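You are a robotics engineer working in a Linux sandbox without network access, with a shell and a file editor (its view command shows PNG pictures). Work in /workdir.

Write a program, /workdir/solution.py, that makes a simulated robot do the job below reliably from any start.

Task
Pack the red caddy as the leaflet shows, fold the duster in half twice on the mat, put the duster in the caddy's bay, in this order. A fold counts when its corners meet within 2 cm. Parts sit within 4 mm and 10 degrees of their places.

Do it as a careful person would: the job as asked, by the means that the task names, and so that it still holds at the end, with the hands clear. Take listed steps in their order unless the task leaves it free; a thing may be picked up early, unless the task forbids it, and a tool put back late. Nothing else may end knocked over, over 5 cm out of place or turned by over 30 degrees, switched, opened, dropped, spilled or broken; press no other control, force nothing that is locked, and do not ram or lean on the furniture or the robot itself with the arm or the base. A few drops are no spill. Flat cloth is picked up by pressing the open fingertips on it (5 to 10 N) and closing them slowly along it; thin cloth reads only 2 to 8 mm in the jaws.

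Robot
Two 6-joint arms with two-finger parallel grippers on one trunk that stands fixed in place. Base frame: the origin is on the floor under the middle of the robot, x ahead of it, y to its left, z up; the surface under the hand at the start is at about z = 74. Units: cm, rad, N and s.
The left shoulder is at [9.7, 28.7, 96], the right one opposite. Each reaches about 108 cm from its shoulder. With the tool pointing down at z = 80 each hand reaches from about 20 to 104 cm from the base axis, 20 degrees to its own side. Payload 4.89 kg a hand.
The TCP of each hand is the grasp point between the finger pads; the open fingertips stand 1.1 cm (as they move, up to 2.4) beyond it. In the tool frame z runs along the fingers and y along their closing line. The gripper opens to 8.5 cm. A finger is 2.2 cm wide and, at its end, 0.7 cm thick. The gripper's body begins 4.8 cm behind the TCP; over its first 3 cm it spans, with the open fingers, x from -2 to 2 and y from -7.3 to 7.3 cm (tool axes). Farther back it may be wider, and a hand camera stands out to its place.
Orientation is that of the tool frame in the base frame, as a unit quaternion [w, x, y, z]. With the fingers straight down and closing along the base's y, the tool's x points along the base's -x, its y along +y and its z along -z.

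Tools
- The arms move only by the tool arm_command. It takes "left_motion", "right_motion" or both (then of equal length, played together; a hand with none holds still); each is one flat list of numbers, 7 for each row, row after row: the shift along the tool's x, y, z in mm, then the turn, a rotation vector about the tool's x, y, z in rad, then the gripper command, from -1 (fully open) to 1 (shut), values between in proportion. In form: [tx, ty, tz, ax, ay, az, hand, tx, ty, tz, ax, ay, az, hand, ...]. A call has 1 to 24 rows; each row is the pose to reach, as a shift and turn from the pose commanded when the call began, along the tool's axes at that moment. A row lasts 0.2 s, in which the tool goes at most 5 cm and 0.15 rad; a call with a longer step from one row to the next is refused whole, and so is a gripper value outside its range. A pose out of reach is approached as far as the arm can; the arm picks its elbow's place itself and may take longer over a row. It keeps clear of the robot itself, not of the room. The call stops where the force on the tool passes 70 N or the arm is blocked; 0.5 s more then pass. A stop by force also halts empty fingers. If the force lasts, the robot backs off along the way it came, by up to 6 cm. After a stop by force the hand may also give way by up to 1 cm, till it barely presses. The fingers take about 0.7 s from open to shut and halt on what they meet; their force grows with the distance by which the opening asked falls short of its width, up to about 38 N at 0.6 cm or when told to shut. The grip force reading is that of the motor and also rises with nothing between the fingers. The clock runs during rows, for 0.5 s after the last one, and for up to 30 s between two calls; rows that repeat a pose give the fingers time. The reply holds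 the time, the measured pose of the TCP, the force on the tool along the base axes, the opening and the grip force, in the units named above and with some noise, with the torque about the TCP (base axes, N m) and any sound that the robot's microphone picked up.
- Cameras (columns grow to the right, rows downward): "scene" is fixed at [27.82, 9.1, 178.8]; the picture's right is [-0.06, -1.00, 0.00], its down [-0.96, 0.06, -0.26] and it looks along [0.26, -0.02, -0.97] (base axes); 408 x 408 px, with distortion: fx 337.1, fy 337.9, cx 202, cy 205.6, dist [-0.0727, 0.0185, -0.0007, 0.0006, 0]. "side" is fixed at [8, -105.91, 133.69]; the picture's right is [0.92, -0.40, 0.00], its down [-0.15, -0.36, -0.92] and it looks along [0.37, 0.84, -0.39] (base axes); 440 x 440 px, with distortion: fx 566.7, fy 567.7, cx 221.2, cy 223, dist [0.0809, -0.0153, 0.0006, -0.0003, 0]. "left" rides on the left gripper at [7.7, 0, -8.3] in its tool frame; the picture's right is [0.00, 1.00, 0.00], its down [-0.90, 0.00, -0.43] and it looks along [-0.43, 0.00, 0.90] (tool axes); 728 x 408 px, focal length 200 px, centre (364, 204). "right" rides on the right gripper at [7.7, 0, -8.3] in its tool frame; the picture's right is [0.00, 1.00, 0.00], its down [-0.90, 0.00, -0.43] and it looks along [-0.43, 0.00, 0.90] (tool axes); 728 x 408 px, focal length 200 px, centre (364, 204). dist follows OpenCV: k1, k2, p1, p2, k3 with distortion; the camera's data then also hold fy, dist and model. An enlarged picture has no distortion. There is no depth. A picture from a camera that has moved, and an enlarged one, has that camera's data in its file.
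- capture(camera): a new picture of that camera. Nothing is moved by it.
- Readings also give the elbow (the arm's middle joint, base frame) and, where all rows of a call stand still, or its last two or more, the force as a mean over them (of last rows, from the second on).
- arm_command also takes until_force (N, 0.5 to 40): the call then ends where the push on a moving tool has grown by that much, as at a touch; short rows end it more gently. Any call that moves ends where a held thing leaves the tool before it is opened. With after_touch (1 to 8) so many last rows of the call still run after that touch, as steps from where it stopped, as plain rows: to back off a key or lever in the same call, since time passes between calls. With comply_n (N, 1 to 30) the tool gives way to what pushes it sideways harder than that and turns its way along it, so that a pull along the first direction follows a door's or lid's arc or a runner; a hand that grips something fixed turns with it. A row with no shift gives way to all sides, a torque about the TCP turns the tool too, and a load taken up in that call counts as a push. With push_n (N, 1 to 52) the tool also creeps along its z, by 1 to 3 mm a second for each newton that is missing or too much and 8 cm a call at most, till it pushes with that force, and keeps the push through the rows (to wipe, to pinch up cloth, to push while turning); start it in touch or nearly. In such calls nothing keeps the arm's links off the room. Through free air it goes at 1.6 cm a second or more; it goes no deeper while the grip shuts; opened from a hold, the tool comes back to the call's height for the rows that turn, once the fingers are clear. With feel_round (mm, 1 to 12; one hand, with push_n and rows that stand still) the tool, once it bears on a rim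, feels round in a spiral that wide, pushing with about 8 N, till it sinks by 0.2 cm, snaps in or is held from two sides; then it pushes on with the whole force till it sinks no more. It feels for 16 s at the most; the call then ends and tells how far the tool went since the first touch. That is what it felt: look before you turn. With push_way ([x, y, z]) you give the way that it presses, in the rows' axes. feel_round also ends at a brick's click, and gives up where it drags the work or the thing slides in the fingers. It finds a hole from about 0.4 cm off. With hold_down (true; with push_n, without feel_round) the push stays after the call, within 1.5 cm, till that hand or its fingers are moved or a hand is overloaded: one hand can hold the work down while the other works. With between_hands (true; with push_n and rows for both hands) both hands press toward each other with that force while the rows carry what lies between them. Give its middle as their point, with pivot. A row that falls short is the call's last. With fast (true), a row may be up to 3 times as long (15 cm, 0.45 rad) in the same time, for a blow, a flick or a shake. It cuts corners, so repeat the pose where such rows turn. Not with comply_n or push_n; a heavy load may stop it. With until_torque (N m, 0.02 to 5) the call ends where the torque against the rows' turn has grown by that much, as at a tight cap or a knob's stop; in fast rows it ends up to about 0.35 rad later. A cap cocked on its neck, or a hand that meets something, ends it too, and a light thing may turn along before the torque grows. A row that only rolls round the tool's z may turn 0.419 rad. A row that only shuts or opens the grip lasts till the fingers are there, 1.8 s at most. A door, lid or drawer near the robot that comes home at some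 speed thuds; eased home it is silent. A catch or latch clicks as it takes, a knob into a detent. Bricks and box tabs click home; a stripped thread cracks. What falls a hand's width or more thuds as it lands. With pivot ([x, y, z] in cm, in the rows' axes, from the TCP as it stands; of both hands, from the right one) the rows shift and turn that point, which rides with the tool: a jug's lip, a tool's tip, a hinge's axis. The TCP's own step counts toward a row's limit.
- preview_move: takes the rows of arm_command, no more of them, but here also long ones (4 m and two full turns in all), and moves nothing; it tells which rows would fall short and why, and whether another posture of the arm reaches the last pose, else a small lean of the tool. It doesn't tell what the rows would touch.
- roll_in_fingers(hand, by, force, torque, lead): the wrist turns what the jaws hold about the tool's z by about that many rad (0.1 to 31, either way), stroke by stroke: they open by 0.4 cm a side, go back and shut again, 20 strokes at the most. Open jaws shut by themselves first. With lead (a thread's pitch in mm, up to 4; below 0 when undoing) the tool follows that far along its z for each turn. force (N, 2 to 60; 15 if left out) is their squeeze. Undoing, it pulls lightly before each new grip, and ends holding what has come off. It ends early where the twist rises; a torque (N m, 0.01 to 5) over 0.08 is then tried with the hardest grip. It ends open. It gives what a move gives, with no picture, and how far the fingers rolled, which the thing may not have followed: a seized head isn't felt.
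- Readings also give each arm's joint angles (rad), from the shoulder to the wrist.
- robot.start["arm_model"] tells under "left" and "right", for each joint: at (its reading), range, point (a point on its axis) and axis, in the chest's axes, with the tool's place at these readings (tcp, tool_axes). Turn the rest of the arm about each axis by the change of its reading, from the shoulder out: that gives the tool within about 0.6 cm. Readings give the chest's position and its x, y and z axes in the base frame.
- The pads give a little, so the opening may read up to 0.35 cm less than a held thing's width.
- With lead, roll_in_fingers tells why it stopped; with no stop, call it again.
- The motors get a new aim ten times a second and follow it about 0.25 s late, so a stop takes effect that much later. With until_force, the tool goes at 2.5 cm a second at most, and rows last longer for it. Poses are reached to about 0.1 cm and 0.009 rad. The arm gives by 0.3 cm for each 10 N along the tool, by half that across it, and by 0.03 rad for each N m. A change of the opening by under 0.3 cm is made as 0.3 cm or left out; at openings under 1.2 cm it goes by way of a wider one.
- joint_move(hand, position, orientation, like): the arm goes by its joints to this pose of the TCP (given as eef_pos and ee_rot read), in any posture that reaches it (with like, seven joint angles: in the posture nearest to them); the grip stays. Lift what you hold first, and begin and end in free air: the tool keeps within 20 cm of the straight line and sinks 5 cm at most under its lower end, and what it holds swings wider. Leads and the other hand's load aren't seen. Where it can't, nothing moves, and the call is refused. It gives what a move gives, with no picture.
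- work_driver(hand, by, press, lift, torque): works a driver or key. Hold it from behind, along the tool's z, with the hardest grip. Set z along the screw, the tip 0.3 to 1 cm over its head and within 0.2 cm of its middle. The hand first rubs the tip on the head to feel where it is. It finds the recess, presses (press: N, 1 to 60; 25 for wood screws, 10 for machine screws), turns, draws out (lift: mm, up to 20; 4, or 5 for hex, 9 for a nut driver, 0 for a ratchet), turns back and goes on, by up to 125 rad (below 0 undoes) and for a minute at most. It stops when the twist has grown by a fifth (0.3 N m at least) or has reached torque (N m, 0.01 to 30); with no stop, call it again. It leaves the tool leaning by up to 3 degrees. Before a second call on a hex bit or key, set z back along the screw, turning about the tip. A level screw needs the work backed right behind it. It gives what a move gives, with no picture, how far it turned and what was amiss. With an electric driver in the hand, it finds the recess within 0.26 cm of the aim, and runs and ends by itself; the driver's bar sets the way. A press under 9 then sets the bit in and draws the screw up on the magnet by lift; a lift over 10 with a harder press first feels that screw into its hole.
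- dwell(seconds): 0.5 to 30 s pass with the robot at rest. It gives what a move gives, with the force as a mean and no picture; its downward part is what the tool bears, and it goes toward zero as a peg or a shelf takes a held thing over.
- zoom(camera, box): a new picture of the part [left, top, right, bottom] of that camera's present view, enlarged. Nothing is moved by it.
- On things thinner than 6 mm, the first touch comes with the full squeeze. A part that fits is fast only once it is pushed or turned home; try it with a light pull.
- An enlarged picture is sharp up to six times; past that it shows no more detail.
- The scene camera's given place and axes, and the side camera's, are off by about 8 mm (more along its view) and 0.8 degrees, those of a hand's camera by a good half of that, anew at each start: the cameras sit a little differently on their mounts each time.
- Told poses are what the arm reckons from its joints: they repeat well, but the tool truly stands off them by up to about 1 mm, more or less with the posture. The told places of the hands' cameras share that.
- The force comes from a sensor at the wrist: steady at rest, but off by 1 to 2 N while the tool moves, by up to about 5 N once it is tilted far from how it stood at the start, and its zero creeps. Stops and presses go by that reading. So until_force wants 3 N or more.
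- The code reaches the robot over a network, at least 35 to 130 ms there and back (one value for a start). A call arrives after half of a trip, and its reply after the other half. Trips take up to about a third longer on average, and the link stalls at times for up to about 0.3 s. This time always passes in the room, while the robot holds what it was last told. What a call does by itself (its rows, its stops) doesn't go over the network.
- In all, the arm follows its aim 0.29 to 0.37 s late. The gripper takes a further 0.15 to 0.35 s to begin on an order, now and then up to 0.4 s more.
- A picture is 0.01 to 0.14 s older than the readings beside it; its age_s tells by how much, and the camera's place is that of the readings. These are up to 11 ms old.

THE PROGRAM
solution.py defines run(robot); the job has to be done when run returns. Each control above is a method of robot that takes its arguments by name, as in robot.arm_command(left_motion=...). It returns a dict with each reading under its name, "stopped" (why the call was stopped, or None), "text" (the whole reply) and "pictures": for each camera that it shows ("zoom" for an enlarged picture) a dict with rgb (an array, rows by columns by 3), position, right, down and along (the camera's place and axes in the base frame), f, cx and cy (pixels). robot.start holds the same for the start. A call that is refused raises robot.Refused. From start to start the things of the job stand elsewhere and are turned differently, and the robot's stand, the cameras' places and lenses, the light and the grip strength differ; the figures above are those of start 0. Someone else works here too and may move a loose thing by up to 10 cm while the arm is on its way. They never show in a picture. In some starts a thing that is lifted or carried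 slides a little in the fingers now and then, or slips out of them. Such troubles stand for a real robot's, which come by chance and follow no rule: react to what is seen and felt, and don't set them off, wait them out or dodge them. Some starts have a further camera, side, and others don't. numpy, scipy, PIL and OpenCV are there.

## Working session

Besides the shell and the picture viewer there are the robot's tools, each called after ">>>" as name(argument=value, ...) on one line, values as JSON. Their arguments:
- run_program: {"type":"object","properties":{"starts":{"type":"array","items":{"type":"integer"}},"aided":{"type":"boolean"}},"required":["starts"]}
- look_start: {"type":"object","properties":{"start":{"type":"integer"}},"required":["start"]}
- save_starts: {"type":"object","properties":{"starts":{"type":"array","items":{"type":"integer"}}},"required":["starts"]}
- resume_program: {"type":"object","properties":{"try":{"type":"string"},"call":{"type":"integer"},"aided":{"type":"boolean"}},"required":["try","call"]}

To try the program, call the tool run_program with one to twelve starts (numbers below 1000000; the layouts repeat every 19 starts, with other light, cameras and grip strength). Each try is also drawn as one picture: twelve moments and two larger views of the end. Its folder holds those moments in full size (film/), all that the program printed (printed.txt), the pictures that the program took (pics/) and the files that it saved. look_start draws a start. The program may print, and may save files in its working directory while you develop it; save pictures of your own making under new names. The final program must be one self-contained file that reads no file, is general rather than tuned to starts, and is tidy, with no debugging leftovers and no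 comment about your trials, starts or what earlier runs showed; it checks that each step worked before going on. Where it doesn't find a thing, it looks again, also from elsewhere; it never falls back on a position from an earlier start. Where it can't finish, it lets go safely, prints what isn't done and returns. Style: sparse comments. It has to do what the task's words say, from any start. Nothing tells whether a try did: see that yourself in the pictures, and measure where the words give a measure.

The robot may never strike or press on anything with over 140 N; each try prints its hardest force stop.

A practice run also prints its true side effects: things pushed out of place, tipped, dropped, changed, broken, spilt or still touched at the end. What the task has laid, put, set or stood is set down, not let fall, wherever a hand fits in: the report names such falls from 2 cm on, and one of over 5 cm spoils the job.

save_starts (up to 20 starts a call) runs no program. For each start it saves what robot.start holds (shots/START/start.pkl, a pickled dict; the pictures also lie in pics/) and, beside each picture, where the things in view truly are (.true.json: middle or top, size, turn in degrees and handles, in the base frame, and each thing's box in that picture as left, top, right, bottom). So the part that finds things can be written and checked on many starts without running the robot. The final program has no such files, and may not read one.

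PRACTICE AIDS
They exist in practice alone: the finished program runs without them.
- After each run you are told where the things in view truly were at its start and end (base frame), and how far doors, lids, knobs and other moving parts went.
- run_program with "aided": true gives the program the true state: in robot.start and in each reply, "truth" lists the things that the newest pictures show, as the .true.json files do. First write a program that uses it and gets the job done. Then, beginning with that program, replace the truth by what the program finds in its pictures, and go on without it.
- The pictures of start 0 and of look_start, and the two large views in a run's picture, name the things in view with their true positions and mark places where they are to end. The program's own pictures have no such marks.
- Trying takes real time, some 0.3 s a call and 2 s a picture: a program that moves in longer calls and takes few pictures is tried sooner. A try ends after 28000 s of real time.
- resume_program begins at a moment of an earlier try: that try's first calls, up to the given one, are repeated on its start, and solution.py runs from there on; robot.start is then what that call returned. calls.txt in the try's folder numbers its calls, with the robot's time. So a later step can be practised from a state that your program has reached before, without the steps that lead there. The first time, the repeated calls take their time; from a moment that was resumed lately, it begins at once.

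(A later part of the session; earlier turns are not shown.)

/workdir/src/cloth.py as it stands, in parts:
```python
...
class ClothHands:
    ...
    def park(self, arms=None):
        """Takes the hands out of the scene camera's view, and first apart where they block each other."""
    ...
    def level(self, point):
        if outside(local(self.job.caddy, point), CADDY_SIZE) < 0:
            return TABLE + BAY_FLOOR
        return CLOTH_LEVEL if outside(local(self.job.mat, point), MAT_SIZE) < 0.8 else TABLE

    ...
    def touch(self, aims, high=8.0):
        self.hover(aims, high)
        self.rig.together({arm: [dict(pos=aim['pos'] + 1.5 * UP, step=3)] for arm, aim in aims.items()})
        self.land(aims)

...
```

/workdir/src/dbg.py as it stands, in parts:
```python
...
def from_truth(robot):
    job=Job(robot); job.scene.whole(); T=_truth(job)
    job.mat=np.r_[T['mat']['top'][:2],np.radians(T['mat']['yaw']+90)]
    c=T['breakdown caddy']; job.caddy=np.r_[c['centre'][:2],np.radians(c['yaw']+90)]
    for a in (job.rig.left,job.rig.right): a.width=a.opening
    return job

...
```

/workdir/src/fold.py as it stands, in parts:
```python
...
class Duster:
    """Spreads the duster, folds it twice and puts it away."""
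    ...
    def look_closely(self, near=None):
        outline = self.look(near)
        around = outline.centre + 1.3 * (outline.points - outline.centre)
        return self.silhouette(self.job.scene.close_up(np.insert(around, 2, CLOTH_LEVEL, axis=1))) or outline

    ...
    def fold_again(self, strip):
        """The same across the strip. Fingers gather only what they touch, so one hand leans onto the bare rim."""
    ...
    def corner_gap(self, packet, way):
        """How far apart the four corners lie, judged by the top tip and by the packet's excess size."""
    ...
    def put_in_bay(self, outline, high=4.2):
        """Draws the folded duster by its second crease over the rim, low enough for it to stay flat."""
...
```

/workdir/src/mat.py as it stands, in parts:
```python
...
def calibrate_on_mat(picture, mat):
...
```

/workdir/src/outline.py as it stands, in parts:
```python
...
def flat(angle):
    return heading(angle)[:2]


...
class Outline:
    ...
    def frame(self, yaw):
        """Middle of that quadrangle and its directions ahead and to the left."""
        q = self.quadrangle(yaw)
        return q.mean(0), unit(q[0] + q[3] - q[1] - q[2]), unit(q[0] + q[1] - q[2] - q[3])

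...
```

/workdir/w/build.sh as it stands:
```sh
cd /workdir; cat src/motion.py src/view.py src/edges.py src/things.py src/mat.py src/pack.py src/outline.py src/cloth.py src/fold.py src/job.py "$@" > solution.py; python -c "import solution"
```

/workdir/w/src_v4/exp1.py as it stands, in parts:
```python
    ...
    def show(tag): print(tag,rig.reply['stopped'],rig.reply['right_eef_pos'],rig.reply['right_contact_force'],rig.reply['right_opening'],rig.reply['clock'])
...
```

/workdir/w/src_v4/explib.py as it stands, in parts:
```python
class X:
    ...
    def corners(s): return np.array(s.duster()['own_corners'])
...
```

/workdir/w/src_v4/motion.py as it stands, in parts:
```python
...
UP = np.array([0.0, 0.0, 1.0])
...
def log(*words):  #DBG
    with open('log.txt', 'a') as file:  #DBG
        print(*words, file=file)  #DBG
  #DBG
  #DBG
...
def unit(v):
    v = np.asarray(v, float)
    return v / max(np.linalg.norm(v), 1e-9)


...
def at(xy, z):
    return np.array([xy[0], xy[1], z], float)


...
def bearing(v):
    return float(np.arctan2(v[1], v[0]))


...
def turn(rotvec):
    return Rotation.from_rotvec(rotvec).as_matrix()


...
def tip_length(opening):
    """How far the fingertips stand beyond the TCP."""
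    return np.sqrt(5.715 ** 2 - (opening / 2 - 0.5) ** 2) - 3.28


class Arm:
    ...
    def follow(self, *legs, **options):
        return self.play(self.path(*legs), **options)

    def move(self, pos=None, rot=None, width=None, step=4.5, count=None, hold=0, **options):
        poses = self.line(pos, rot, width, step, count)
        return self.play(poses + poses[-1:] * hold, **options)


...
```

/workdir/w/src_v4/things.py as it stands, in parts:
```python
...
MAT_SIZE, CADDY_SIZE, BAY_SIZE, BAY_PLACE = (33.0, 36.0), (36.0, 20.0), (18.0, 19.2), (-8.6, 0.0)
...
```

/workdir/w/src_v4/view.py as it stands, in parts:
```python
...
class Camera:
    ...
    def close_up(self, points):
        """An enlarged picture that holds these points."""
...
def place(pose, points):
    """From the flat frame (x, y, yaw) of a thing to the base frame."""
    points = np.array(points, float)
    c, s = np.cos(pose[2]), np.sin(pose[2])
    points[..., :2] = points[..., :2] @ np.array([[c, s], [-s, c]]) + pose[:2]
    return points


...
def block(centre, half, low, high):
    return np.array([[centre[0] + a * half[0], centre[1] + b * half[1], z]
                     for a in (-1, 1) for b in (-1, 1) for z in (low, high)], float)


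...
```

```bash
cd /workdir; for f in $(grep -lE "^   laid .*Ba\(" runs/*/log.txt | sort -t/ -k2 -n); do awk -v f=$f '/gathered/{g=$0} /   laid/{if(g!=""){print f; print "  " substr(g,1,130); print "  " substr($0,1,130); g=""}}' $f; done | tail -120
```

```text
runs/061_start13/log.txt
   gathered [np.float64(20.0), np.float64(16.0)] t550 Ba(-13.7,6.2,0.9) Bb(13.2,6.2,0.1) Ta(-9.8,7.1,0.1) Tb(9.8,8.6,0.5) [4.1, 4.3]
     laid [0.37, 0.0] t614 Ba(10.8,0.9,0.1) Bb(12.3,1.1,0.1) Ta(7.8,4.7,0.9) Tb(12.2,2.6,2.0) 5.8
runs/064_start13/log.txt
   gathered [0.44, 0.37] t555 Ba(-13.2,7.2,0.4) Bb(11.2,7.8,0.1) Ta(-12.6,5.2,0.3) Tb(11.2,7.1,0.9) [1.1, 2.1]
     laid [0.27, 0.31] t564 Ba(7.7,6.7,0.1) Bb(7.8,5.7,0.2) Ta(5.7,3.8,0.5) Tb(7.4,4.9,1.2) 3.6
runs/084_start7/log.txt
    gathered [0.29, 0.39] t376 Ba(-11.7,7.1,0.2) Bb(10.5,7.0,0.7) Ta(-11.1,6.7,0.3) Tb(10.2,6.6,1.5) [0.7, 0.9]
     laid [0.29, 0.21] t389 Ba(6.0,6.4,0.3) Bb(6.1,5.9,1.0) Ta(5.2,6.0,0.2) Tb(6.6,4.6,1.7) 2.5
runs/085_start7/log.txt
    gathered [0.36, 0.31] t384 Ba(-13.8,5.9,0.1) Bb(10.8,6.7,0.7) Ta(-12.7,5.1,0.3) Tb(10.5,6.4,1.5) [0.9, 1.3]
     laid [0.36, 0.23] t393 Ba(9.3,4.1,0.1) Bb(6.6,6.1,0.6) Ta(7.9,1.1,0.2) Tb(5.9,5.9,1.8) 5.4
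runs/086_start7/log.txt
    gathered [0.29, 0.88] t370 Ba(-14.1,4.6,0.2) Bb(12.4,5.2,0.7) Ta(-11.6,6.6,0.1) Tb(10.7,6.6,1.3) [2.3, 3.2]
     laid [0.29, 0.29] t380 Ba(9.8,1.3,0.1) Bb(10.0,-3.3,0.1) Ta(5.3,6.4,0.7) Tb(7.1,5.4,0.9) 10.8
runs/087_start7/log.txt
    gathered [0.31, 0.47] t383 Ba(-11.9,7.2,0.1) Bb(10.6,7.1,0.7) Ta(-11.3,6.6,0.3) Tb(10.4,6.7,1.6) [0.8, 1.0]
     laid [0.31, 0.39] t392 Ba(6.4,6.9,0.1) Bb(6.4,7.0,0.8) Ta(5.3,5.9,0.1) Tb(6.4,4.9,1.9) 2.7
runs/088_start7/log.txt
    gathered [0.57, 0.75] t384 Ba(-12.7,7.2,0.1) Bb(11.2,7.0,0.6) Ta(-11.5,6.8,0.3) Tb(10.8,6.4,1.7) [1.3, 1.4]
     laid [0.21, 0.31] t393 Ba(7.6,7.8,0.1) Bb(7.6,6.6,0.8) Ta(5.8,6.2,0.1) Tb(7.0,6.2,1.5) 2.4
runs/089_start7/log.txt
    gathered [0.39, 0.81] t384 Ba(-12.0,7.4,0.1) Bb(10.8,6.9,0.6) Ta(-11.7,6.2,0.3) Tb(10.4,6.4,1.7) [1.2, 1.3]
     laid [0.39, 0.44] t408 Ba(5.6,7.3,0.1) Bb(5.9,6.3,0.8) Ta(5.0,6.3,0.1) Tb(5.9,5.9,1.7) 2.1
runs/095_start7/log.txt
    gathered [0.29, 0.36] t388 Ba(-11.2,6.2,0.3) Bb(11.0,6.8,0.1) Ta(-10.9,5.8,0.9) Tb(10.1,5.9,0.3) [0.8, 1.3]
     laid [0.29, 0.39] t409 Ba(6.0,5.2,1.6) Bb(6.6,4.9,2.0) Ta(4.5,4.7,0.1) Tb(4.5,5.8,1.5) 2.9
runs/097_start7/log.txt
    gathered [0.23, 0.29] 6.2 t355 Ba(-13.0,21.1,-0.4) Bb(9.5,21.4,0.0) Ta(-12.6,20.5,-0.2) Tb(9.0,21.4,0.4) [0.6, 0.7]
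     laid [0.23, 0.23] t366 Ba(7.8,-1.1,1.1) Bb(10.8,-5.3,0.8) Ta(6.5,4.9,0.5) Tb(6.6,6.0,1.1) [1.2, 5.1]
runs/098_start7/log.txt
    gathered [0.39, 0.23] 9.9 t356 Ba(-13.1,21.6,-0.4) Bb(9.4,21.1,0.0) Ta(-12.5,21.5,-0.2) Tb(9.4,20.9,0.4) [0.4, 0.6]
     laid [0.36, 0.23] t366 Ba(7.4,6.5,0.2) Bb(6.8,5.4,1.1) Ta(4.3,6.2,1.0) Tb(6.3,5.3,1.7) 3.2
runs/099_start7/log.txt
    gathered [0.39, 0.23] 45.7 t384 Ba(-13.0,22.6,-0.4) Bb(9.4,22.0,0.1) Ta(-11.6,23.0,-0.4) Tb(9.5,22.4,0.5) [0.6, 1.5]
     laid [0.39, 0.23] t394 Ba(7.5,7.5,0.2) Bb(6.6,7.3,1.0) Ta(5.2,7.8,0.4) Tb(6.4,8.0,1.4) 2.4
runs/100_start7/log.txt
    gathered [0.52, 0.52] t383 Ba(-13.3,6.4,0.3) Bb(8.8,6.5,0.1) Ta(-13.3,6.1,0.8) Tb(7.1,5.9,0.3) [0.6, 1.8]
     laid [0.29, 0.36] t393 Ba(6.3,7.0,0.4) Bb(6.6,7.1,0.6) Ta(4.9,4.9,0.1) Tb(4.6,6.6,1.3) 2.9
runs/102_start7/log.txt
    gathered [0.65, 0.36] t383 Ba(-13.1,6.3,0.3) Bb(8.8,6.6,0.1) Ta(-13.2,6.1,0.7) Tb(7.0,5.9,0.3) [0.5, 2.0]
     laid [0.29, 0.31] t398 Ba(1.8,5.8,0.2) Bb(1.7,6.1,0.3) Ta(0.7,5.9,0.1) Tb(0.1,5.5,0.7) 1.8
runs/103_start7/log.txt
    gathered [0.31, 0.21] t383 Ba(-13.2,6.4,0.3) Bb(8.6,6.4,0.1) Ta(-12.9,6.2,0.7) Tb(5.7,6.2,0.3) [0.6, 2.9]
     laid [0.29, 0.21] t396 Ba(7.1,-5.3,0.1) Bb(5.2,-5.2,0.3) Ta(0.8,5.7,0.1) Tb(-1.2,5.4,0.3) [2.0, 2.0]
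runs/104_start7/log.txt
    gathered [0.29, 0.73] t384 Ba(-13.4,6.3,0.3) Bb(9.4,6.9,0.1) Ta(-13.1,6.0,0.8) Tb(7.9,5.2,0.3) [0.6, 2.2]
     laid [0.23, 0.68] t396 Ba(3.6,-6.6,0.1) Bb(7.4,-12.4,0.1) Ta(2.2,4.3,0.1) Tb(0.4,5.2,0.1) [2.0, 7.0]
runs/105_start7/log.txt
    gathered [0.36, 0.57] 12.9 t357 Ba(-15.1,21.0,-0.4) Bb(7.7,20.3,0.1) Ta(-14.8,21.0,-0.2) Tb(6.9,20.7,0.4) [0.4, 0.9]
     laid [0.31, 0.29] t370 Ba(2.6,5.3,0.1) Bb(3.0,4.5,0.8) Ta(0.8,6.1,0.6) Tb(1.6,5.9,1.1) 2.8
runs/107_start7/log.txt
    gathered [0.57, 0.31] 13.2 t374 Ba(-15.1,21.0,-0.4) Bb(6.9,21.6,0.1) Ta(-16.1,20.3,-0.4) Tb(5.2,23.4,0.3) [1.2, 2.5]
     laid [0.36, 0.21] t388 Ba(2.9,6.5,0.6) Bb(1.6,6.4,1.2) Ta(2.6,6.5,0.4) Tb(-0.4,8.6,0.9) 3.9
runs/108_start7/log.txt
    gathered [0.29, 0.83] t356 Ba(-12.0,4.7,0.1) Bb(13.2,3.6,0.7) Ta(-11.7,3.3,0.4) Tb(11.4,4.2,1.1) [1.5, 2.0]
     laid [0.29, 0.29] t368 Ba(2.8,5.5,0.2) Bb(3.1,5.4,0.9) Ta(2.0,5.7,0.1) Tb(1.6,6.4,1.5) 2.0
runs/109_start7/log.txt
    gathered [0.73, 0.29] t416 Ba(-12.8,4.5,0.2) Bb(13.9,3.8,0.6) Ta(-10.5,5.2,0.1) Tb(11.7,5.2,1.2) [2.4, 2.6]
     laid [0.0, 0.29] t429 Ba(-6.4,7.4,0.1) Bb(13.5,4.2,1.2) Ta(2.2,6.2,1.3) Tb(1.1,9.0,2.0) [3.1, 7.9]
runs/110_start38/log.txt
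    gathered [0.29, 0.31] t643 Ba(-13.6,5.3,0.1) Bb(6.3,7.3,0.9) Ta(-13.5,2.7,0.8) Tb(7.2,4.4,0.2) [2.7, 3.1]
     laid [0.29, 0.29] t656 Ba(1.8,6.0,1.3) Bb(-0.3,8.5,1.1) Ta(1.8,4.1,0.1) Tb(-0.1,5.6,0.5) 5.0
runs/110_start38/log.txt
    gathered [0.21, 0.57] t1917 Ba(-13.0,6.2,0.1) Bb(7.1,7.9,0.1) Ta(-13.0,4.1,0.3) Tb(7.7,3.3,0.3) [2.1, 4.6]
     laid [0.21, 0.31] t1930 Ba(2.6,5.8,0.5) Bb(-0.3,8.0,0.1) Ta(1.5,4.3,0.1) Tb(1.4,3.1,0.5) 5.2
runs/110_start39/log.txt
    gathered [0.28, 0.28] t2048 Ba(-10.1,7.4,0.5) Bb(10.6,6.4,0.8) Ta(-8.9,4.7,0.8) Tb(12.0,3.4,0.2) [3.0, 3.3]
     laid [0.28, 0.28] t2061 Ba(1.4,7.4,0.1) Bb(0.9,6.6,1.0) Ta(1.0,3.4,0.8) Tb(1.5,3.6,2.0) 4.2
runs/110_start40/log.txt
    gathered [0.24, 0.37] t1128 Ba(-14.1,4.2,0.4) Bb(10.2,7.0,0.1) Ta(-12.4,2.5,0.3) Tb(10.7,4.3,0.4) [2.4, 2.8]
     laid [0.2, 0.2] t1141 Ba(4.3,5.7,0.1) Bb(1.1,6.3,0.1) Ta(1.8,1.3,0.3) Tb(1.3,3.5,1.2) 5.1
runs/110_start41/log.txt
    gathered [0.48, 0.4] t845 Ba(-12.1,7.3,0.1) Bb(9.2,5.6,0.1) Ta(-12.3,3.5,0.3) Tb(8.4,3.9,1.3) [2.2, 3.8]
     laid [0.44, 0.28] t858 Ba(2.2,7.7,0.7) Bb(1.7,6.4,0.3) Ta(1.2,0.7,0.2) Tb(0.5,4.7,1.5) 7.1
runs/110_start43/log.txt
    gathered [0.24, 0.48] t1932 Ba(-11.7,6.6,0.1) Bb(10.1,6.0,0.1) Ta(-10.2,4.8,1.1) Tb(8.7,6.1,1.1) [1.7, 2.5]
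     laid [0.2, 0.43] t1944 Ba(1.9,6.5,0.4) Bb(1.7,5.6,0.4) Ta(2.3,4.2,0.5) Tb(-0.1,6.3,1.4) 3.3
runs/110_start44/log.txt
    gathered [0.88, 0.4] t675 Ba(-13.0,5.1,0.1) Bb(8.5,6.5,0.1) Ta(-12.8,4.0,0.3) Tb(8.8,3.8,0.3) [1.2, 2.7]
     laid [0.92, 0.36] t688 Ba(1.3,7.5,0.3) Bb(1.5,7.6,0.5) Ta(0.3,7.1,0.2) Tb(1.7,4.8,0.7) 2.8
runs/110_start46/log.txt
    gathered [0.81, 1.0] t552 Ba(-13.6,5.1,0.1) Bb(13.4,4.0,0.3) Ta(-10.5,4.5,1.1) Tb(11.5,5.3,1.4) [2.5, 3.3]
     laid [0.49, 1.05] t565 Ba(7.2,-0.3,0.1) Bb(4.2,2.2,0.9) Ta(1.3,3.5,0.1) Tb(1.7,5.6,1.2) 8.2
runs/110_start48/log.txt
    gathered [0.45, 0.4] t874 Ba(-11.8,5.9,1.3) Bb(9.7,5.9,0.6) Ta(-11.7,3.4,1.4) Tb(9.7,3.3,0.5) [2.6, 2.6]
     laid [0.4, 0.4] t886 Ba(1.6,7.3,0.1) Bb(1.5,7.0,1.5) Ta(1.3,5.0,0.1) Tb(1.4,4.9,1.0) 2.6
runs/111_start48/log.txt
    gathered [0.28, 0.4] [11.9 14.8] t604 Ba(-13.6,5.2,0.7) Bb(12.5,1.8,0.1) Ta(-12.4,5.1,0.5) Tb(8.6,4.4,0.8) [1.2, 4.7]
     laid [0.28, 0.35] t616 Ba(6.2,-0.2,0.1) Bb(5.7,0.5,0.1) Ta(0.8,6.4,1.1) Tb(1.4,5.4,0.9) 8.5
runs/112_start48/log.txt
    gathered [0.4, 0.35] [11.9 12.5] t602 Ba(-13.0,5.4,1.0) Bb(10.2,4.1,0.1) Ta(-13.1,4.3,0.2) Tb(10.0,3.0,1.2) [1.3, 1.5]
     laid [0.35, 0.33] t614 Ba(2.5,4.9,0.8) Bb(2.8,4.7,0.8) Ta(0.8,4.4,0.9) Tb(2.3,4.0,2.5) 2.2
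runs/113_start64/log.txt
    gathered [0.73, 0.31] last (1.6, 0.7) t818 Ba(-12.6,7.3,0.8) Bb(11.4,5.1,0.5) Ta(-13.1,6.8,0.3) Tb(9.4,2.2,1.6) [0.9, 3.6]
     laid [0.29, 0.29] t830 Ba(3.6,5.6,0.6) Bb(3.3,4.1,1.5) Ta(3.1,5.7,0.3) Tb(1.0,1.7,1.8) 4.8
runs/113_start66/log.txt
    gathered [0.44, 0.64] last (2.0, 0.95) t930 Ba(-13.5,7.0,0.1) Bb(9.4,6.1,0.4) Ta(-14.6,6.1,0.6) Tb(8.4,5.3,0.6) [1.3, 1.5]
     laid [0.36, 0.24] t944 Ba(4.4,3.8,1.2) Bb(2.0,6.2,1.0) Ta(3.3,3.6,0.6) Tb(0.0,5.9,1.1) 4.9
runs/117_start76/log.txt
    gathered [0.27, 0.2] t550 Ba(-13.6,4.1,0.8) Bb(10.9,2.7,1.5) Ta(-14.0,2.8,0.1) Tb(9.6,2.5,1.2) [1.4, 1.6]
     laid [0.27, 0.2] t562 Ba(5.9,-0.4,0.1) Bb(7.8,-4.5,0.1) Ta(2.8,2.9,1.0) Tb(2.0,3.9,1.5) 10.4
runs/117_start76/log.txt
    gathered [0.74, 0.47] t914 Ba(-12.6,5.1,0.3) Bb(8.3,4.7,0.1) Ta(-13.3,2.7,0.1) Tb(8.3,3.7,1.1) [1.4, 2.5]
     laid [0.27, 0.39] t927 Ba(3.8,5.6,0.1) Bb(0.7,5.9,0.1) Ta(2.5,3.7,0.2) Tb(1.0,4.9,1.4) 3.1
runs/117_start77/log.txt
    gathered [0.32, 0.38] t959 Ba(-12.7,6.1,0.7) Bb(9.3,5.4,0.1) Ta(-13.1,4.9,0.2) Tb(8.8,4.9,1.2) [1.3, 1.3]
     laid [0.28, 0.35] t972 Ba(1.7,4.5,0.4) Bb(1.5,5.5,0.1) Ta(-0.7,4.1,0.9) Tb(1.3,5.7,2.5) 3.0
runs/117_start80/log.txt
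    gathered [0.39, 1.01] t627 Ba(-12.4,5.3,1.0) Bb(9.1,5.7,0.5) Ta(-13.8,4.6,0.1) Tb(8.7,5.4,0.6) [0.5, 1.8]
     laid [0.31, 1.01] t639 Ba(2.4,5.2,0.6) Bb(2.8,5.0,1.9) Ta(1.2,5.1,1.3) Tb(1.4,5.8,2.1) 1.9
runs/117_start84/log.txt
    gathered [0.44, 0.44] t546 Ba(-12.6,7.2,0.1) Bb(9.4,6.9,0.4) Ta(-12.4,6.7,0.6) Tb(8.4,5.0,0.6) [0.8, 2.1]
     laid [0.36, 0.41] t558 Ba(1.8,6.4,1.8) Bb(2.4,6.2,2.3) Ta(2.1,5.6,0.7) Tb(0.6,4.7,1.9) 2.3
runs/117_start84/log.txt
    gathered [0.65, 1.12] t832 Ba(-13.3,6.1,0.1) Bb(8.9,6.1,0.5) Ta(-13.8,5.5,0.4) Tb(8.7,4.9,1.1) [0.9, 1.4]
     laid [0.32, 0.92] t844 Ba(2.7,5.5,1.2) Bb(1.4,6.9,0.7) Ta(2.4,5.1,0.1) Tb(1.1,5.6,1.4) 2.2
runs/117_start86/log.txt
    gathered [0.79, 0.79] t637 Ba(-12.8,5.9,0.5) Bb(9.5,4.2,0.8) Ta(-13.7,3.9,0.5) Tb(9.3,3.7,1.1) [0.6, 2.2]
     laid [0.29, 0.79] t649 Ba(2.0,7.2,0.3) Bb(2.6,4.5,1.3) Ta(1.5,5.6,0.1) Tb(1.5,5.2,1.8) 2.9
```

```bash
cd /workdir; for f in $(grep -lE "carry" runs/*/log.txt | sort -t/ -k2 -n); do echo $f; grep -B3 -A4 "carry" $f | grep -E "Ba\(|carry" | cut -c1-140; done | tail -60; cat src/e37.py src/e36.py; cat w/layouts.py | head -20; grep -n "" runs/117_start84/calls.txt | awk -F: 'NR==1||NR%25==0' | cut -c1-100 | head -40
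```

```text
runs/047_start13/log.txt
 nudged by ((0.1), (-1.9)) t604 Ba(6.4,5.5,0.1) Bb(6.2,5.8,0.1) Ta(4.5,2.5,0.3) Tb(5.1,4.4,1.5) 3.8
 nudged by ((-0.2), (-1.1)) t614 Ba(6.4,5.4,0.1) Bb(6.1,5.8,0.1) Ta(4.5,2.5,0.3) Tb(5.4,4.0,1.3) 3.7
TIDY2 197 t621 Ba(6.4,5.4,0.1) Bb(6.1,5.8,0.1) Ta(4.5,2.5,0.3) Tb(5.4,4.0,1.3) 3.7
   carry 1.19
BAY 192 t646 Ba(5.9,6.2,0.0) Bb(5.6,6.6,0.0) Ta(4.0,2.9,0.6) Tb(3.6,6.1,1.6) 4.1
runs/064_start13/log.txt
  ploughed 2.5 t592 Ba(7.5,4.0,0.1) Bb(7.7,4.0,1.5) Ta(5.7,3.9,1.3) Tb(7.1,4.2,3.2) 3.1
  back t594 Ba(7.6,4.5,0.1) Bb(7.8,5.4,1.3) Ta(5.7,4.2,1.4) Tb(7.3,4.6,2.7) 2.6
pressed t603 Ba(7.6,4.5,0.1) Bb(8.1,5.7,0.6) Ta(6.1,4.7,0.7) Tb(7.5,4.8,1.7) 2.2
   carry 1.16
BAY 184 t635 Ba(6.8,7.1,0.0) Bb(6.4,6.2,0.5) Ta(5.4,5.2,0.3) Tb(5.0,5.9,1.2) 2.5
runs/067_start13/log.txt
   laid [0.24, 0.24] tilt [0.46, 0.09] t560 Ba(3.9,5.9,4.4) Bb(13.5,7.7,0.1) Ta(12.7,6.7,1.8) Tb(13.2,8.0,0.4) 10.7
FOLD2 195 t566 Ba(3.1,4.5,2.0) Bb(13.5,7.7,0.1) Ta(15.1,6.7,1.1) Tb(14.1,7.6,0.1) [0.6, 1.6]
TIDY2 195 t575 Ba(3.1,4.5,2.0) Bb(13.5,7.7,0.1) Ta(15.1,6.7,1.1) Tb(14.1,7.6,0.1) [0.6, 1.6]
   carry 0.41
BAY 180 t602 Ba(-4.0,4.0,2.9) Bb(7.6,5.9,0.0) Ta(5.8,3.3,1.3) Tb(7.7,5.7,0.3) [0.4, 3.2]
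runs/081_start20/log.txt
 nudged by (2.3,0.1) t1969 Ba(13.5,5.4,1.8) Bb(14.1,5.9,0.1) Ta(13.8,4.5,1.3) Tb(14.8,6.3,1.6) 2.1
 nudged by (0.8,0.5) t1978 Ba(14.0,5.8,1.8) Bb(14.1,5.9,0.1) Ta(14.3,4.7,1.3) Tb(15.2,6.4,1.2) 1.9
TIDY2 189 t1985 Ba(14.0,5.8,1.8) Bb(14.1,5.9,0.1) Ta(14.3,4.7,1.3) Tb(15.2,6.4,1.2) 1.9
   carry 0.53
BAY 162 t2011 Ba(4.0,6.0,1.5) Bb(4.8,5.8,0.0) Ta(4.5,4.9,1.3) Tb(5.2,6.6,1.2) 1.9
runs/095_start7/log.txt
FOLD2 198 t415 Ba(6.0,5.2,1.5) Bb(6.7,5.0,1.8) Ta(4.5,4.7,0.1) Tb(4.6,5.7,1.5) 2.8
 nudged by (1.2,-0.7) t428 Ba(6.2,5.2,0.1) Bb(6.9,5.1,0.1) Ta(4.6,5.4,0.1) Tb(5.9,5.4,0.4) 2.4
TIDY2 192 t435 Ba(6.2,5.2,0.1) Bb(6.9,5.1,0.1) Ta(4.6,5.4,0.1) Tb(5.9,5.4,0.4) 2.4
   carry 0.44
BAY 177 t459 Ba(5.9,5.9,0.0) Bb(6.4,5.5,0.0) Ta(4.1,6.4,0.0) Tb(4.9,5.9,0.4) 2.5
runs/110_start43/log.txt
 nudged by (1.4,-0.4) [1.5, -0.03, 1.5] t1965 Ba(2.2,6.5,0.4) Bb(2.5,5.2,0.5) Ta(2.4,4.2,0.3) Tb(1.2,6.0,1.1) 2.3
 nudged by (1.2,-0.4) [1.5, 0.08, 1.5] t1973 Ba(3.1,6.2,0.4) Bb(3.6,4.9,0.3) Ta(2.4,4.2,0.1) Tb(2.4,5.7,0.9) 2.2
TIDY2 202 t1978 Ba(3.1,6.2,0.4) Bb(3.6,4.9,0.3) Ta(2.4,4.2,0.1) Tb(2.4,5.7,0.9) 2.2
   carry 0.53
BAY 163 t2002 Ba(5.4,7.0,0.4) Bb(5.8,5.6,0.2) Ta(4.7,5.0,0.0) Tb(4.3,6.5,1.3) 2.2
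runs/110_start48/log.txt
FOLD2 221 t893 Ba(1.6,7.3,0.1) Bb(1.5,7.0,1.5) Ta(1.3,5.0,0.1) Tb(1.5,4.9,1.1) 2.6
 nudged by (0.1,1.0) [1.5, -0.03, 1.0] t906 Ba(1.5,7.5,0.1) Bb(1.5,7.1,1.3) Ta(1.3,5.0,0.1) Tb(1.3,5.7,1.0) 2.6
TIDY2 220 t913 Ba(1.5,7.5,0.1) Bb(1.5,7.1,1.3) Ta(1.3,5.0,0.1) Tb(1.3,5.7,1.0) 2.6
   carry 0.4
BAY 190 t936 Ba(7.5,5.8,0.0) Bb(7.9,4.9,1.2) Ta(7.4,3.2,0.0) Tb(6.5,4.3,0.9) 2.6
runs/117_start80/log.txt
  PACKET 201 gap 0.0 excess 0.65 t646 Ba(2.6,5.1,0.7) Bb(2.9,5.0,2.2) Ta(1.4,5.1,1.2) Tb(1.4,5.8,2.2) 2.1
   carry 0.48
  PACKET 183 gap 1.5 excess 0.28 t672 Ba(6.0,6.2,0.0) Bb(6.5,5.8,0.9) Ta(5.5,6.1,0.2) Tb(5.1,6.1,1.2) 1.5

def run(robot):
    job=Job(robot); rig=job.rig; L,R=rig.left,rig.right
    rng=np.random.default_rng(int(robot.start['pictures']['scene']['rgb'].sum())%100000)
    job.mat=np.array([52,-2,0.]); job.caddy=np.array([52,-33,0.]); h=ClothHands(job)
    def cl(): return round(rig.clearance(L.measured(),R.measured()),1)
    for k in range(3):
        h.park()
        far,near=(L,R) if rng.random()<0.6 else (R,L)
        x=rng.uniform(62,75); y=rng.choice([11,-14]); a=rng.uniform(-0.2,0.2)
        y1,y2=rng.choice([0,np.pi/4,-np.pi/4],2)
        def rot(arm,p,yaw): return min((tool_down(yaw),tool_down(yaw+np.pi)),key=lambda r:10*max(0,abs(arm.roll(p,r))-2.7)-(1 if arm is far else -1)*r[0,0])
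        p=np.array([x,y,91.]); far.move(p,rot(far,p,y1))
        q=p-heading(a)*24; q[2]=89
        s=near.move(q+[0,near.side*12,4],rot(near,q,y2)); c0=cl()
        s=s or near.move(q,step=2); c1=cl()
        if not s:
            s=near.move(p-heading(a)*12,step=0.8)
        log('far',far.name,round(x),y,np.round([y1,y2],1),'clear',c0,c1,cl(),'gap',round(norm(far.pos-near.pos),1),s,'|',rig.reply['text'][:160].replace('\n',' ') if k==0 else '')
        h.park(); ok=[round(abs(arm.pos[1]+2)) for arm in (L,R)]
        log('   park',ok,cl())
        if min(ok)<35:
            for arm,other in ((near,far),(far,near)):
                for name,d in (('away',unit(at(arm.pos-other.pos,0))),('side',np.array([0,arm.side,0.])),('up',UP)):
                    p0=arm.pos.copy(); arm.move(arm.pos+4*d,step=1); log('   ',arm.name,name,round(norm(arm.read('eef_pos')-p0),1),cl(),rig.reply['text'][:100].replace('\n',' '))
            h.park(); log('   park',[round(abs(arm.pos[1]+2)) for arm in (L,R)],cl())

def run(robot):
    job=from_truth(robot); job.hand_camera.fix=np.array(FIX); d=Duster(job); d.hands.park()
    job.scene.fix=calibrate_on_mat(job.scene.close_up(place(job.mat,block((0,0),(22,24),74,76))).picture,job.mat)
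    if NAMES:
        job.names=dict(enumerate(NAMES)); job.frame=(d.site[:2],-d.second_way,-d.first_way,job.names)
        strip=d.even_hems(); strip and d.fold_again(strip) and d.even_corners()
    else: d.fold(None)

LAYOUTS={0: [55.5, 7.5, 71.2, 39.6], 1: [54.1, -7.8, 71.8, 25.6], 2: [50.5, -2.5, 63.1, 28.6], 3: [70.5, -2.5, 78.6, 28.3], 4: [72.8, -15.6, 57.4, 15.4], 5: [60.5, 2.5, 76.6, 35.6], 6: [70.5, -7.5, 86.0, 26.5], 7: [60.5, 2.5, 77.4, 34.6], 8: [60.5, -2.5, 70.9, 31.8], 9: [79.9, -8.5, 65.4, 25.5], 10: [65.5, 2.5, 80.2, 34.2], 11: [59.3, 7.3, 75.3, 39.5], 12: [60.5, 2.5, 68.4, 32.7], 13: [75.5, -7.5, 92.3, 24.4], 14: [64.3, 6.9, 82.8, 41.7], 15: [73.9, -3.1, 92.2, 29.2], 16: [60.5, 2.5, 79.4, 33.5], 17: [70.5, -2.5, 86.6, 29.7], 18: [70.5, 2.5, 84.7, 35.7]}
def layout_of(robot):
    T={t['name']:t for t in robot.start['truth']}; v=np.r_[T['mat']['top'][:2],T['duster']['centre'][:2]]
    return min(LAYOUTS,key=lambda k:norm(v-LAYOUTS[k]))
1:1 3.3 s arm_command
25:25 40.9 s arm_command
50:50 81.1 s arm_command
75:75 117.8 s arm_command
100:100 154.1 s arm_command
125:125 189.8 s arm_command
150:150 224.4 s arm_command
175:175 288.2 s arm_command
200:200 345.3 s arm_command
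225:225 403.6 s zoom
250:250 456.1 s arm_command
275:275 522.5 s arm_command
300:300 574.1 s arm_command
325:325 624.7 s arm_command
350:350 679.3 s arm_command
375:375 738.9 s zoom
400:400 808.1 s arm_command
425:425 860.6 s arm_command
```

```bash
cd /workdir; sed -n 272,300p runs/117_start84/calls.txt | tr '\n' ';'; grep -E "FIX" runs/117_start84/log.txt; grep -n "def obstacles" -A22 src/pack.py; grep -n "def parts_around" -A8 src/pack.py; grep -n "def hand_points" -B1 -A16 src/*.py | grep -v old | head -40
```

```text
272 515.5 s arm_command;273 517.6 s arm_command;274 519.5 s arm_command;275 522.5 s arm_command;276 525.6 s arm_command;277 525.6 s zoom;278 525.7 s zoom;279 532.2 s arm_command;280 534.0 s arm_command;281 535.3 s arm_command;282 535.4 s zoom;283 536.5 s arm_command;284 537.4 s arm_command;285 539.5 s arm_command;286 541.4 s arm_command;287 545.8 s arm_command;288 545.8 s capture;289 547.0 s arm_command;290 551.5 s arm_command;291 557.0 s arm_command;292 558.5 s arm_command;293 560.8 s arm_command;294 565.1 s arm_command;295 565.1 s zoom;296 565.2 s zoom;297 568.6 s arm_command;298 569.7 s arm_command;299 571.6 s arm_command;300 574.1 s arm_command;PACKED 231.3 FIX [0.001, 0.002, -0.005, -0.482, -0.051, -0.437] [ 1.35426745e-02  4.08261619e-03 -2.35309277e-04 -2.19489394e-01
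68:    def obstacles(self, but, caddy=True):
69-        box = self.job.caddy
70-        walls = [((x, 0), (0.4, 20)) for x in (-17.8, 0.6, 17.8)] + [((0, y), (36, 0.4)) for y in (-9.8, 9.8)]
71-        return self.leaflet() + self.parts_around(but) + [(np.r_[place(box, xy), box[2]], size, TABLE + RIM_TOP) for xy, size in walls if caddy]
72-
73-    def parts_around(self, but=None):
74-        found = []
75-        for part in PARTS:
76-            if part is not but and part.pos is not None:
77-                yaw = bearing(part.rot[:, np.abs(part.rot[2, :2]).argmin()])
78-                size = (np.abs(turn(-UP * yaw) @ part.rot) @ part.extent)[:2]
79-                found.append((np.r_[part.pos[:2], yaw], part.size if part.round and tilt(part.rot) < 0.2 else size,
80-                              part.pos[2] + part.half_height(part.rot)))
81-        return found
82-
83-    def seat(self, part):
84-        return place(self.job.caddy, at(part.pocket, TABLE + POCKET_FLOOR + part.height / 2))
85-
86-    def calibrate(self):
87-        """Looks at the empty pockets from several sides, which gives the caddy's place and trues the hand camera."""
88-        job, pictures = self.job, []
89-        for xy, yaw in (((3, 6), 0.0), ((8, -4), 1.3), ((9, 3), -1.3), ((2, -7), 0.0)):
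90-            self.look_from_above(place(job.caddy, xy), 16, job.caddy[2] + yaw, FULL_OPEN)
73:    def parts_around(self, but=None):
74-        found = []
75-        for part in PARTS:
76-            if part is not but and part.pos is not None:
77-                yaw = bearing(part.rot[:, np.abs(part.rot[2, :2]).argmin()])
78-                size = (np.abs(turn(-UP * yaw) @ part.rot) @ part.extent)[:2]
79-                found.append((np.r_[part.pos[:2], yaw], part.size if part.round and tilt(part.rot) < 0.2 else size,
80-                              part.pos[2] + part.half_height(part.rot)))
81-        return found
src/pack.py-3-@lru_cache
src/pack.py:4:def hand_points(width):
src/pack.py-5-    """Points on the fingers, the gripper's body, the camera and the wrist, in the tool's frame."""
src/pack.py-6-    half, tip, body = width / 2, tip_length(width), 4.5 + width / 3
src/pack.py-7-    layers = [(z, 1.1, half + 0.1, half + 0.75) for z in (tip, tip - 1.2, -1.0)]
src/pack.py-8-    layers += [(-2.4, 1.6, half, half + 1.8), (-3.6, 2, half, half + 2.8), (-4.8, 2, 0, body), (-7.8, 3.8, 0, body)]
src/pack.py-9-    points = [(x, side * y, z) for z, thick, inner, outer in layers for side in (-1, 1) for x in (-thick, 0, thick)
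src/pack.py-10-              for y in np.linspace(inner, outer, int(outer - inner) + 2)]
src/pack.py-11-    points += [(x, y, z) for x, z in ((4.5, -10), (5.6, -7.2), (7.7, -7.4), (9.9, -8.6)) for y in (-2.4, -0.8, 0.8, 2.4)]
src/pack.py-12-    return np.array(points + [at(4.6 * heading(a), z) for a in np.arange(0, 6.2, 0.4) for z in (-10, -16, -22)])
src/pack.py-13-
src/pack.py-14-
src/pack.py-15-def tilt(rot):
src/pack.py-16-    return float(np.arccos(min(abs(rot[2, 2]), 1)))
src/pack.py-17-
src/pack.py-18-
src/pack.py-19-class Grip:
src/pack.py-20-    """How a part sits in the hand: its middle and its axes in the tool's frame."""
--
src/pack0.py-1-
src/pack0.py:2:def hand_points(width):
src/pack0.py-3-    """Points on the fingers, body and camera, in the tool's frame."""
src/pack0.py-4-    half, tip = width / 2, tip_length(width)
src/pack0.py-5-    layers = [(z, 1.1, half + 0.1, half + 0.75) for z in (tip, tip - 1.2, -1.0)]
src/pack0.py-6-    layers += [(-2.4, 1.6, half, half + 1.8), (-3.6, 2, half, half + 2.8), (-4.8, 2, 0, 4.5 + width / 3), (-7.8, 3.8, 0, 4.5 + width / 3)]
src/pack0.py-7-    points = [(x, side * y, z) for z, thick, inner, outer in layers for side in (-1, 1) for x in (-thick, 0, thick)
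src/pack0.py-8-              for y in np.linspace(inner, outer, int(outer - inner) + 2)]
src/pack0.py-9-    points += [(x, y, z) for x, z in ((4.5, -10), (5.6, -7.2), (7.7, -7.4), (9.9, -8.6)) for y in (-2.4, -0.8, 0.8, 2.4)]
src/pack0.py-10-    return np.array(points + [(*(4.6 * heading(a)[:2]), z) for a in np.arange(0, 6.2, 0.4) for z in (-10, -16, -22)])
src/pack0.py-11-
src/pack0.py-12-
src/pack0.py-13-def room_left(points, obstacles):
src/pack0.py-14-    return min(float(np.maximum(outside(local(pose, points), size), points[..., 2] - top).min()) for pose, size, top in obstacles)
```

```bash
cd /workdir; cat > src/e38.py <<'E'

def fence(job,d,arm,edge,inward,depth,width=1.5,lean=0.25,face='x',hold=3,step=0.4):
    """edge: point on the outer edge line where the fence's middle pushes"""
    h=d.hands; half=1.1 if face=='x' else width/2+0.7
    start=edge-inward*(half+0.9)
    closing=bearing(inward)+(np.pi/2 if face=='x' else 0)
    aim=h.aim(arm,start,closing,width,-inward)
    if aim is None: return log('no aim')
    tip=aim['pos']+aim['rot'][:,2]*tip_length(width)
    aim['rot']=turn(np.cross(UP,at(inward,0))*lean)@aim['rot']
    aim['pos']=at(tip,h.level(start)+half*abs(np.sin(lean)))-aim['rot'][:,2]*tip_length(width)
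    h.touch({arm:aim},4); p=arm.pos+0.1*UP
    arm.follow(dict(pos=p),dict(pos=p+at(inward*(0.9+depth),0),step=step),dict(count=hold)); job.show(f'  pushed {depth:.1f}')
    job.keep('touched',job.hand_camera.close_up(block(edge,(5,5),74.5,77)))
    arm.follow(dict(pos=p+at(inward*(depth-0.6),0),step=0.6),dict(pos=p+at(inward*(depth-0.6),4),step=1.5)); job.show('  back')
def pat(job,d,arm,point,width=2.0,force=6):
    h=d.hands; aim=h.aim(arm,point,bearing(arm.rot[:,1]),width,arm.rot[:2,0]); h.touch({arm:aim},4); job.show('  pressing'); arm.move(arm.pos+4*UP,step=1.5); job.show('  pressed')
def square_up(job,d,o,way,on,keep=0.2,order=(0,1),side=1.6,**kw):
    R=d.arms[1]; _,w,n=o.frame(bearing(way)); c=job.corners()[:,:2]; ix={v:k for k,v in job.names.items()}
    corner=(c@w).min()*w+(c@n).min()*n
    for k in order:
        inward,along=((w,n),(n,w))[k]
        depth=np.clip((c[ix['Tb']]-corner)@inward-keep,0.8,2.5)
        fence(job,d,R,corner+side*along,inward,depth,**kw)
    pat(job,d,R,c[ix['Tb']]+1.3*unit(w+n))
def setup(robot):
    job=from_truth(robot); job.hand_camera.fix=np.array(FIX); d=Duster(job); d.hands.park()
    job.scene.fix=calibrate_on_mat(job.scene.close_up(place(job.mat,block((0,0),(22,24),74,76))).picture,job.mat)
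    job.names=dict(enumerate(NAMES)); job.frame=(d.site[:2],-d.second_way,-d.first_way,job.names); job.show('start')
    return job,d
E
cat > w/q.py <<'E'
FIX=[0.001, 0.002, -0.005, -0.482, -0.051, -0.437]; NAMES=['Ta', 'Tb', 'Bb', 'Ba']
def run(robot):
    job,d=setup(robot); way,on=d.first_way,d.second_way
    d.fold_again(d.look_closely()); o=d.look_closely(); d.corner_gap(o,way)
    square_up(job,d,o,way,on); o=d.look_closely(); d.corner_gap(o,way)
    d.put_in_bay(o); bay=place(job.caddy,BAY_PLACE); job.frame=(bay,flat(job.caddy[2]+np.pi/2),flat(job.caddy[2]),job.names)
    d.hands.park(); o=d.look_closely(bay); d.corner_gap(o,-flat(job.caddy[2]))
E
sh w/build.sh src/dbg.py src/e38.py w/q.py; grep -n "^def block" -A8 src/*.py | grep -v old | head; grep -n "PARTS" src/things.py | head -3; grep -n "class Part" -A14 src/things.py
```

```text
src/view.py:110:def block(centre, half, low, high):
src/view.py-111-    return np.array([[centre[0] + a * half[0], centre[1] + b * half[1], z]
src/view.py-112-                     for a in (-1, 1) for b in (-1, 1) for z in (low, high)], float)
src/view.py-113-
src/view.py-114-
src/view.py-115-def room_left(points, obstacles):
src/view.py-116-    return min(float(np.maximum(outside(local(pose, points), size), points[..., 2] - top).min())
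src/view.py-117-               for pose, size, top in obstacles)
35:PARTS = [
163:    model, state = caddy_model(PARTS), np.r_[caddy, np.zeros(6)]
14:class Part:
15-    def __init__(self, name, colour, size, height, pocket, grip_height, prisms=None, cap=None):
16-        self.name, self.colour, self.size, self.height = name, colour, size, height
17-        self.pocket, self.grip_height, self.cap = np.array(pocket), grip_height, cap
18-        self.model = np.vstack(prisms or [prism(section(size), 0, height, colour)])
19-        self.model[:, 2] -= height / 2
20-        self.round, self.extent = len(size) == 1, np.array([size[0], size[-1], height])
21-        self.period = np.pi / 2 if size[0] == size[-1] else np.pi
22-        self.pos = self.rot = None
23-
24-    def half_height(self, rot):
25-        return np.abs(rot[2]) @ self.extent / 2 if not self.round else (
26-            abs(rot[2, 2]) * self.height + norm(rot[2, :2]) * self.size[0]) / 2
27-
28-    def attitudes(self, fallen):
```

>>> resume_program(try="117_start84", call=278, aided=true)

```text
start 84: the program ran to its end; ended at 626 s after 57 calls; force stops 0; side effects: none; picture: runs/118_start84/film.png
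truly, at the start (base frame, cm): breakdown caddy middle [59.8, -34.3, 75.3], turned -90.0 degrees; chain lube can middle [71.0, -13.5, 79.4], turned -90.0 degrees; brake fluid bottle middle [71.0, 8.5, 78.4], turned -90.0 degrees; bulb carton middle [71.0, -2.5, 77.3], turned -90.0 degrees; patch tin middle [60.5, -2.5, 75.7], turned -90.0 degrees; fuse carton middle [50.5, -13.5, 75.6], turned -90.0 degrees; tape roll middle [60.5, 8.5, 75.4], turned -90.0 degrees; spark plug carton middle [60.5, -13.5, 75.6], turned -90.0 degrees; box spanner middle [50.5, 2.5, 75.5], turned -90.0 degrees; duster middle [71.0, 31.8, 76.0], its own corners [[62.8, 33.5, 76.2], [68.0, 30.8, 74.1], [69.3, 24.9, 74.7], [73.7, 40.9, 73.9]], 24% lying open; mat top [60.5, -2.5, 74.5], turned -90.0 degrees; caddy's bay top [51.2, -34.3, 74.3], turned -90.0 degrees; rubber mat middle [60.5, -2.5, 74.2], turned -90.0 degrees; leaflet middle [90.9, -7.8, 87.3], turned -89.0 degrees
truly, at the end (base frame, cm): breakdown caddy middle [59.8, -34.3, 75.3], turned -90.0 degrees; chain lube can middle [74.4, -28.2, 80.3], turned -90.0 degrees; brake fluid bottle middle [74.3, -34.4, 79.3], turned -90.0 degrees; bulb carton middle [74.3, -40.5, 78.2], turned -90.0 degrees; patch tin middle [68.4, -28.3, 76.6], turned -90.0 degrees; fuse carton middle [68.4, -34.5, 76.5], turned -90.0 degrees; tape roll middle [68.5, -40.6, 76.3], turned -90.0 degrees; spark plug carton middle [62.8, -29.7, 76.5], turned -90.0 degrees; box spanner middle [62.8, -39.1, 76.4], turned -90.0 degrees; duster middle [51.2, -35.2, 75.0], its own corners [[58.4, -29.9, 74.7], [57.2, -29.5, 75.6], [57.6, -28.2, 75.2], [58.0, -28.6, 75.3]], 26% lying open; mat top [60.5, -2.5, 74.5], turned -90.0 degrees; caddy's bay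 top [51.2, -34.3, 74.3], turned -90.0 degrees
```

```bash
cd /workdir; d=$(ls -dt runs/* | head -1); echo $d; cut -c1-150 $d/log.txt; tail -5 $d/printed.txt
```

```text
runs/118_start84
start t527 Ba(-13.1,7.1,0.1) Bb(14.4,5.4,0.4) Ta(-12.9,6.8,0.5) Tb(13.9,4.9,1.0) [0.6, 0.9]
  gathered [0.44, 0.44] t549 Ba(-12.7,7.1,0.1) Bb(10.7,4.4,0.4) Ta(-12.8,6.7,0.5) Tb(10.6,3.7,0.5) [0.5, 0.7]
   ridge [0.44, 0.44]
   hang t554 Ba(13.6,4.3,3.7) Bb(13.9,4.6,3.3) Ta(11.5,4.2,3.6) Tb(14.8,3.1,4.0) 3.5
   laid [0.41, 0.36] t561 Ba(2.8,6.5,1.2) Bb(3.0,6.2,1.2) Ta(2.4,6.4,0.3) Tb(2.5,5.4,1.2) 1.3
   insets [1.  1.2 1.4] [0. 0. 0.] size 14.3 14.5
  PACKET 199 gap 1.4 excess 0.54 t568 Ba(2.8,6.5,1.1) Bb(3.0,6.2,1.1) Ta(2.4,6.4,0.3) Tb(2.4,5.5,1.2) 1.2
  pushed 0.8 t577 Ba(2.8,5.2,1.0) Bb(3.0,5.0,1.1) Ta(2.3,5.3,0.5) Tb(2.2,4.6,3.1) 2.7
  back t579 Ba(2.8,6.2,1.0) Bb(3.1,5.8,1.0) Ta(2.2,6.2,0.3) Tb(2.5,5.2,1.4) 1.5
  pushed 0.8 t594 Ba(1.6,6.4,1.0) Bb(1.6,5.9,1.0) Ta(1.8,6.2,0.2) Tb(1.4,5.5,1.5) 1.5
  back t596 Ba(2.6,6.2,1.0) Bb(2.8,5.9,0.9) Ta(2.1,6.2,0.3) Tb(2.3,5.4,1.5) 1.5
  pressing t600 Ba(2.7,6.4,0.4) Bb(2.8,5.9,0.4) Ta(2.1,6.2,0.1) Tb(2.3,5.4,0.8) 1.1
  pressed t601 Ba(2.7,6.4,0.8) Bb(2.9,5.9,0.7) Ta(2.1,6.2,0.2) Tb(2.3,5.4,1.3) 1.4
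   insets [0.9 1.  1. ] [0. 0. 0.] size 14.5 14.7
  PACKET 198 gap 1.0 excess 0.49 t605 Ba(2.7,6.4,0.8) Bb(2.9,5.9,0.7) Ta(2.1,6.2,0.2) Tb(2.3,5.4,1.3) 1.4
   carry 0.8
```

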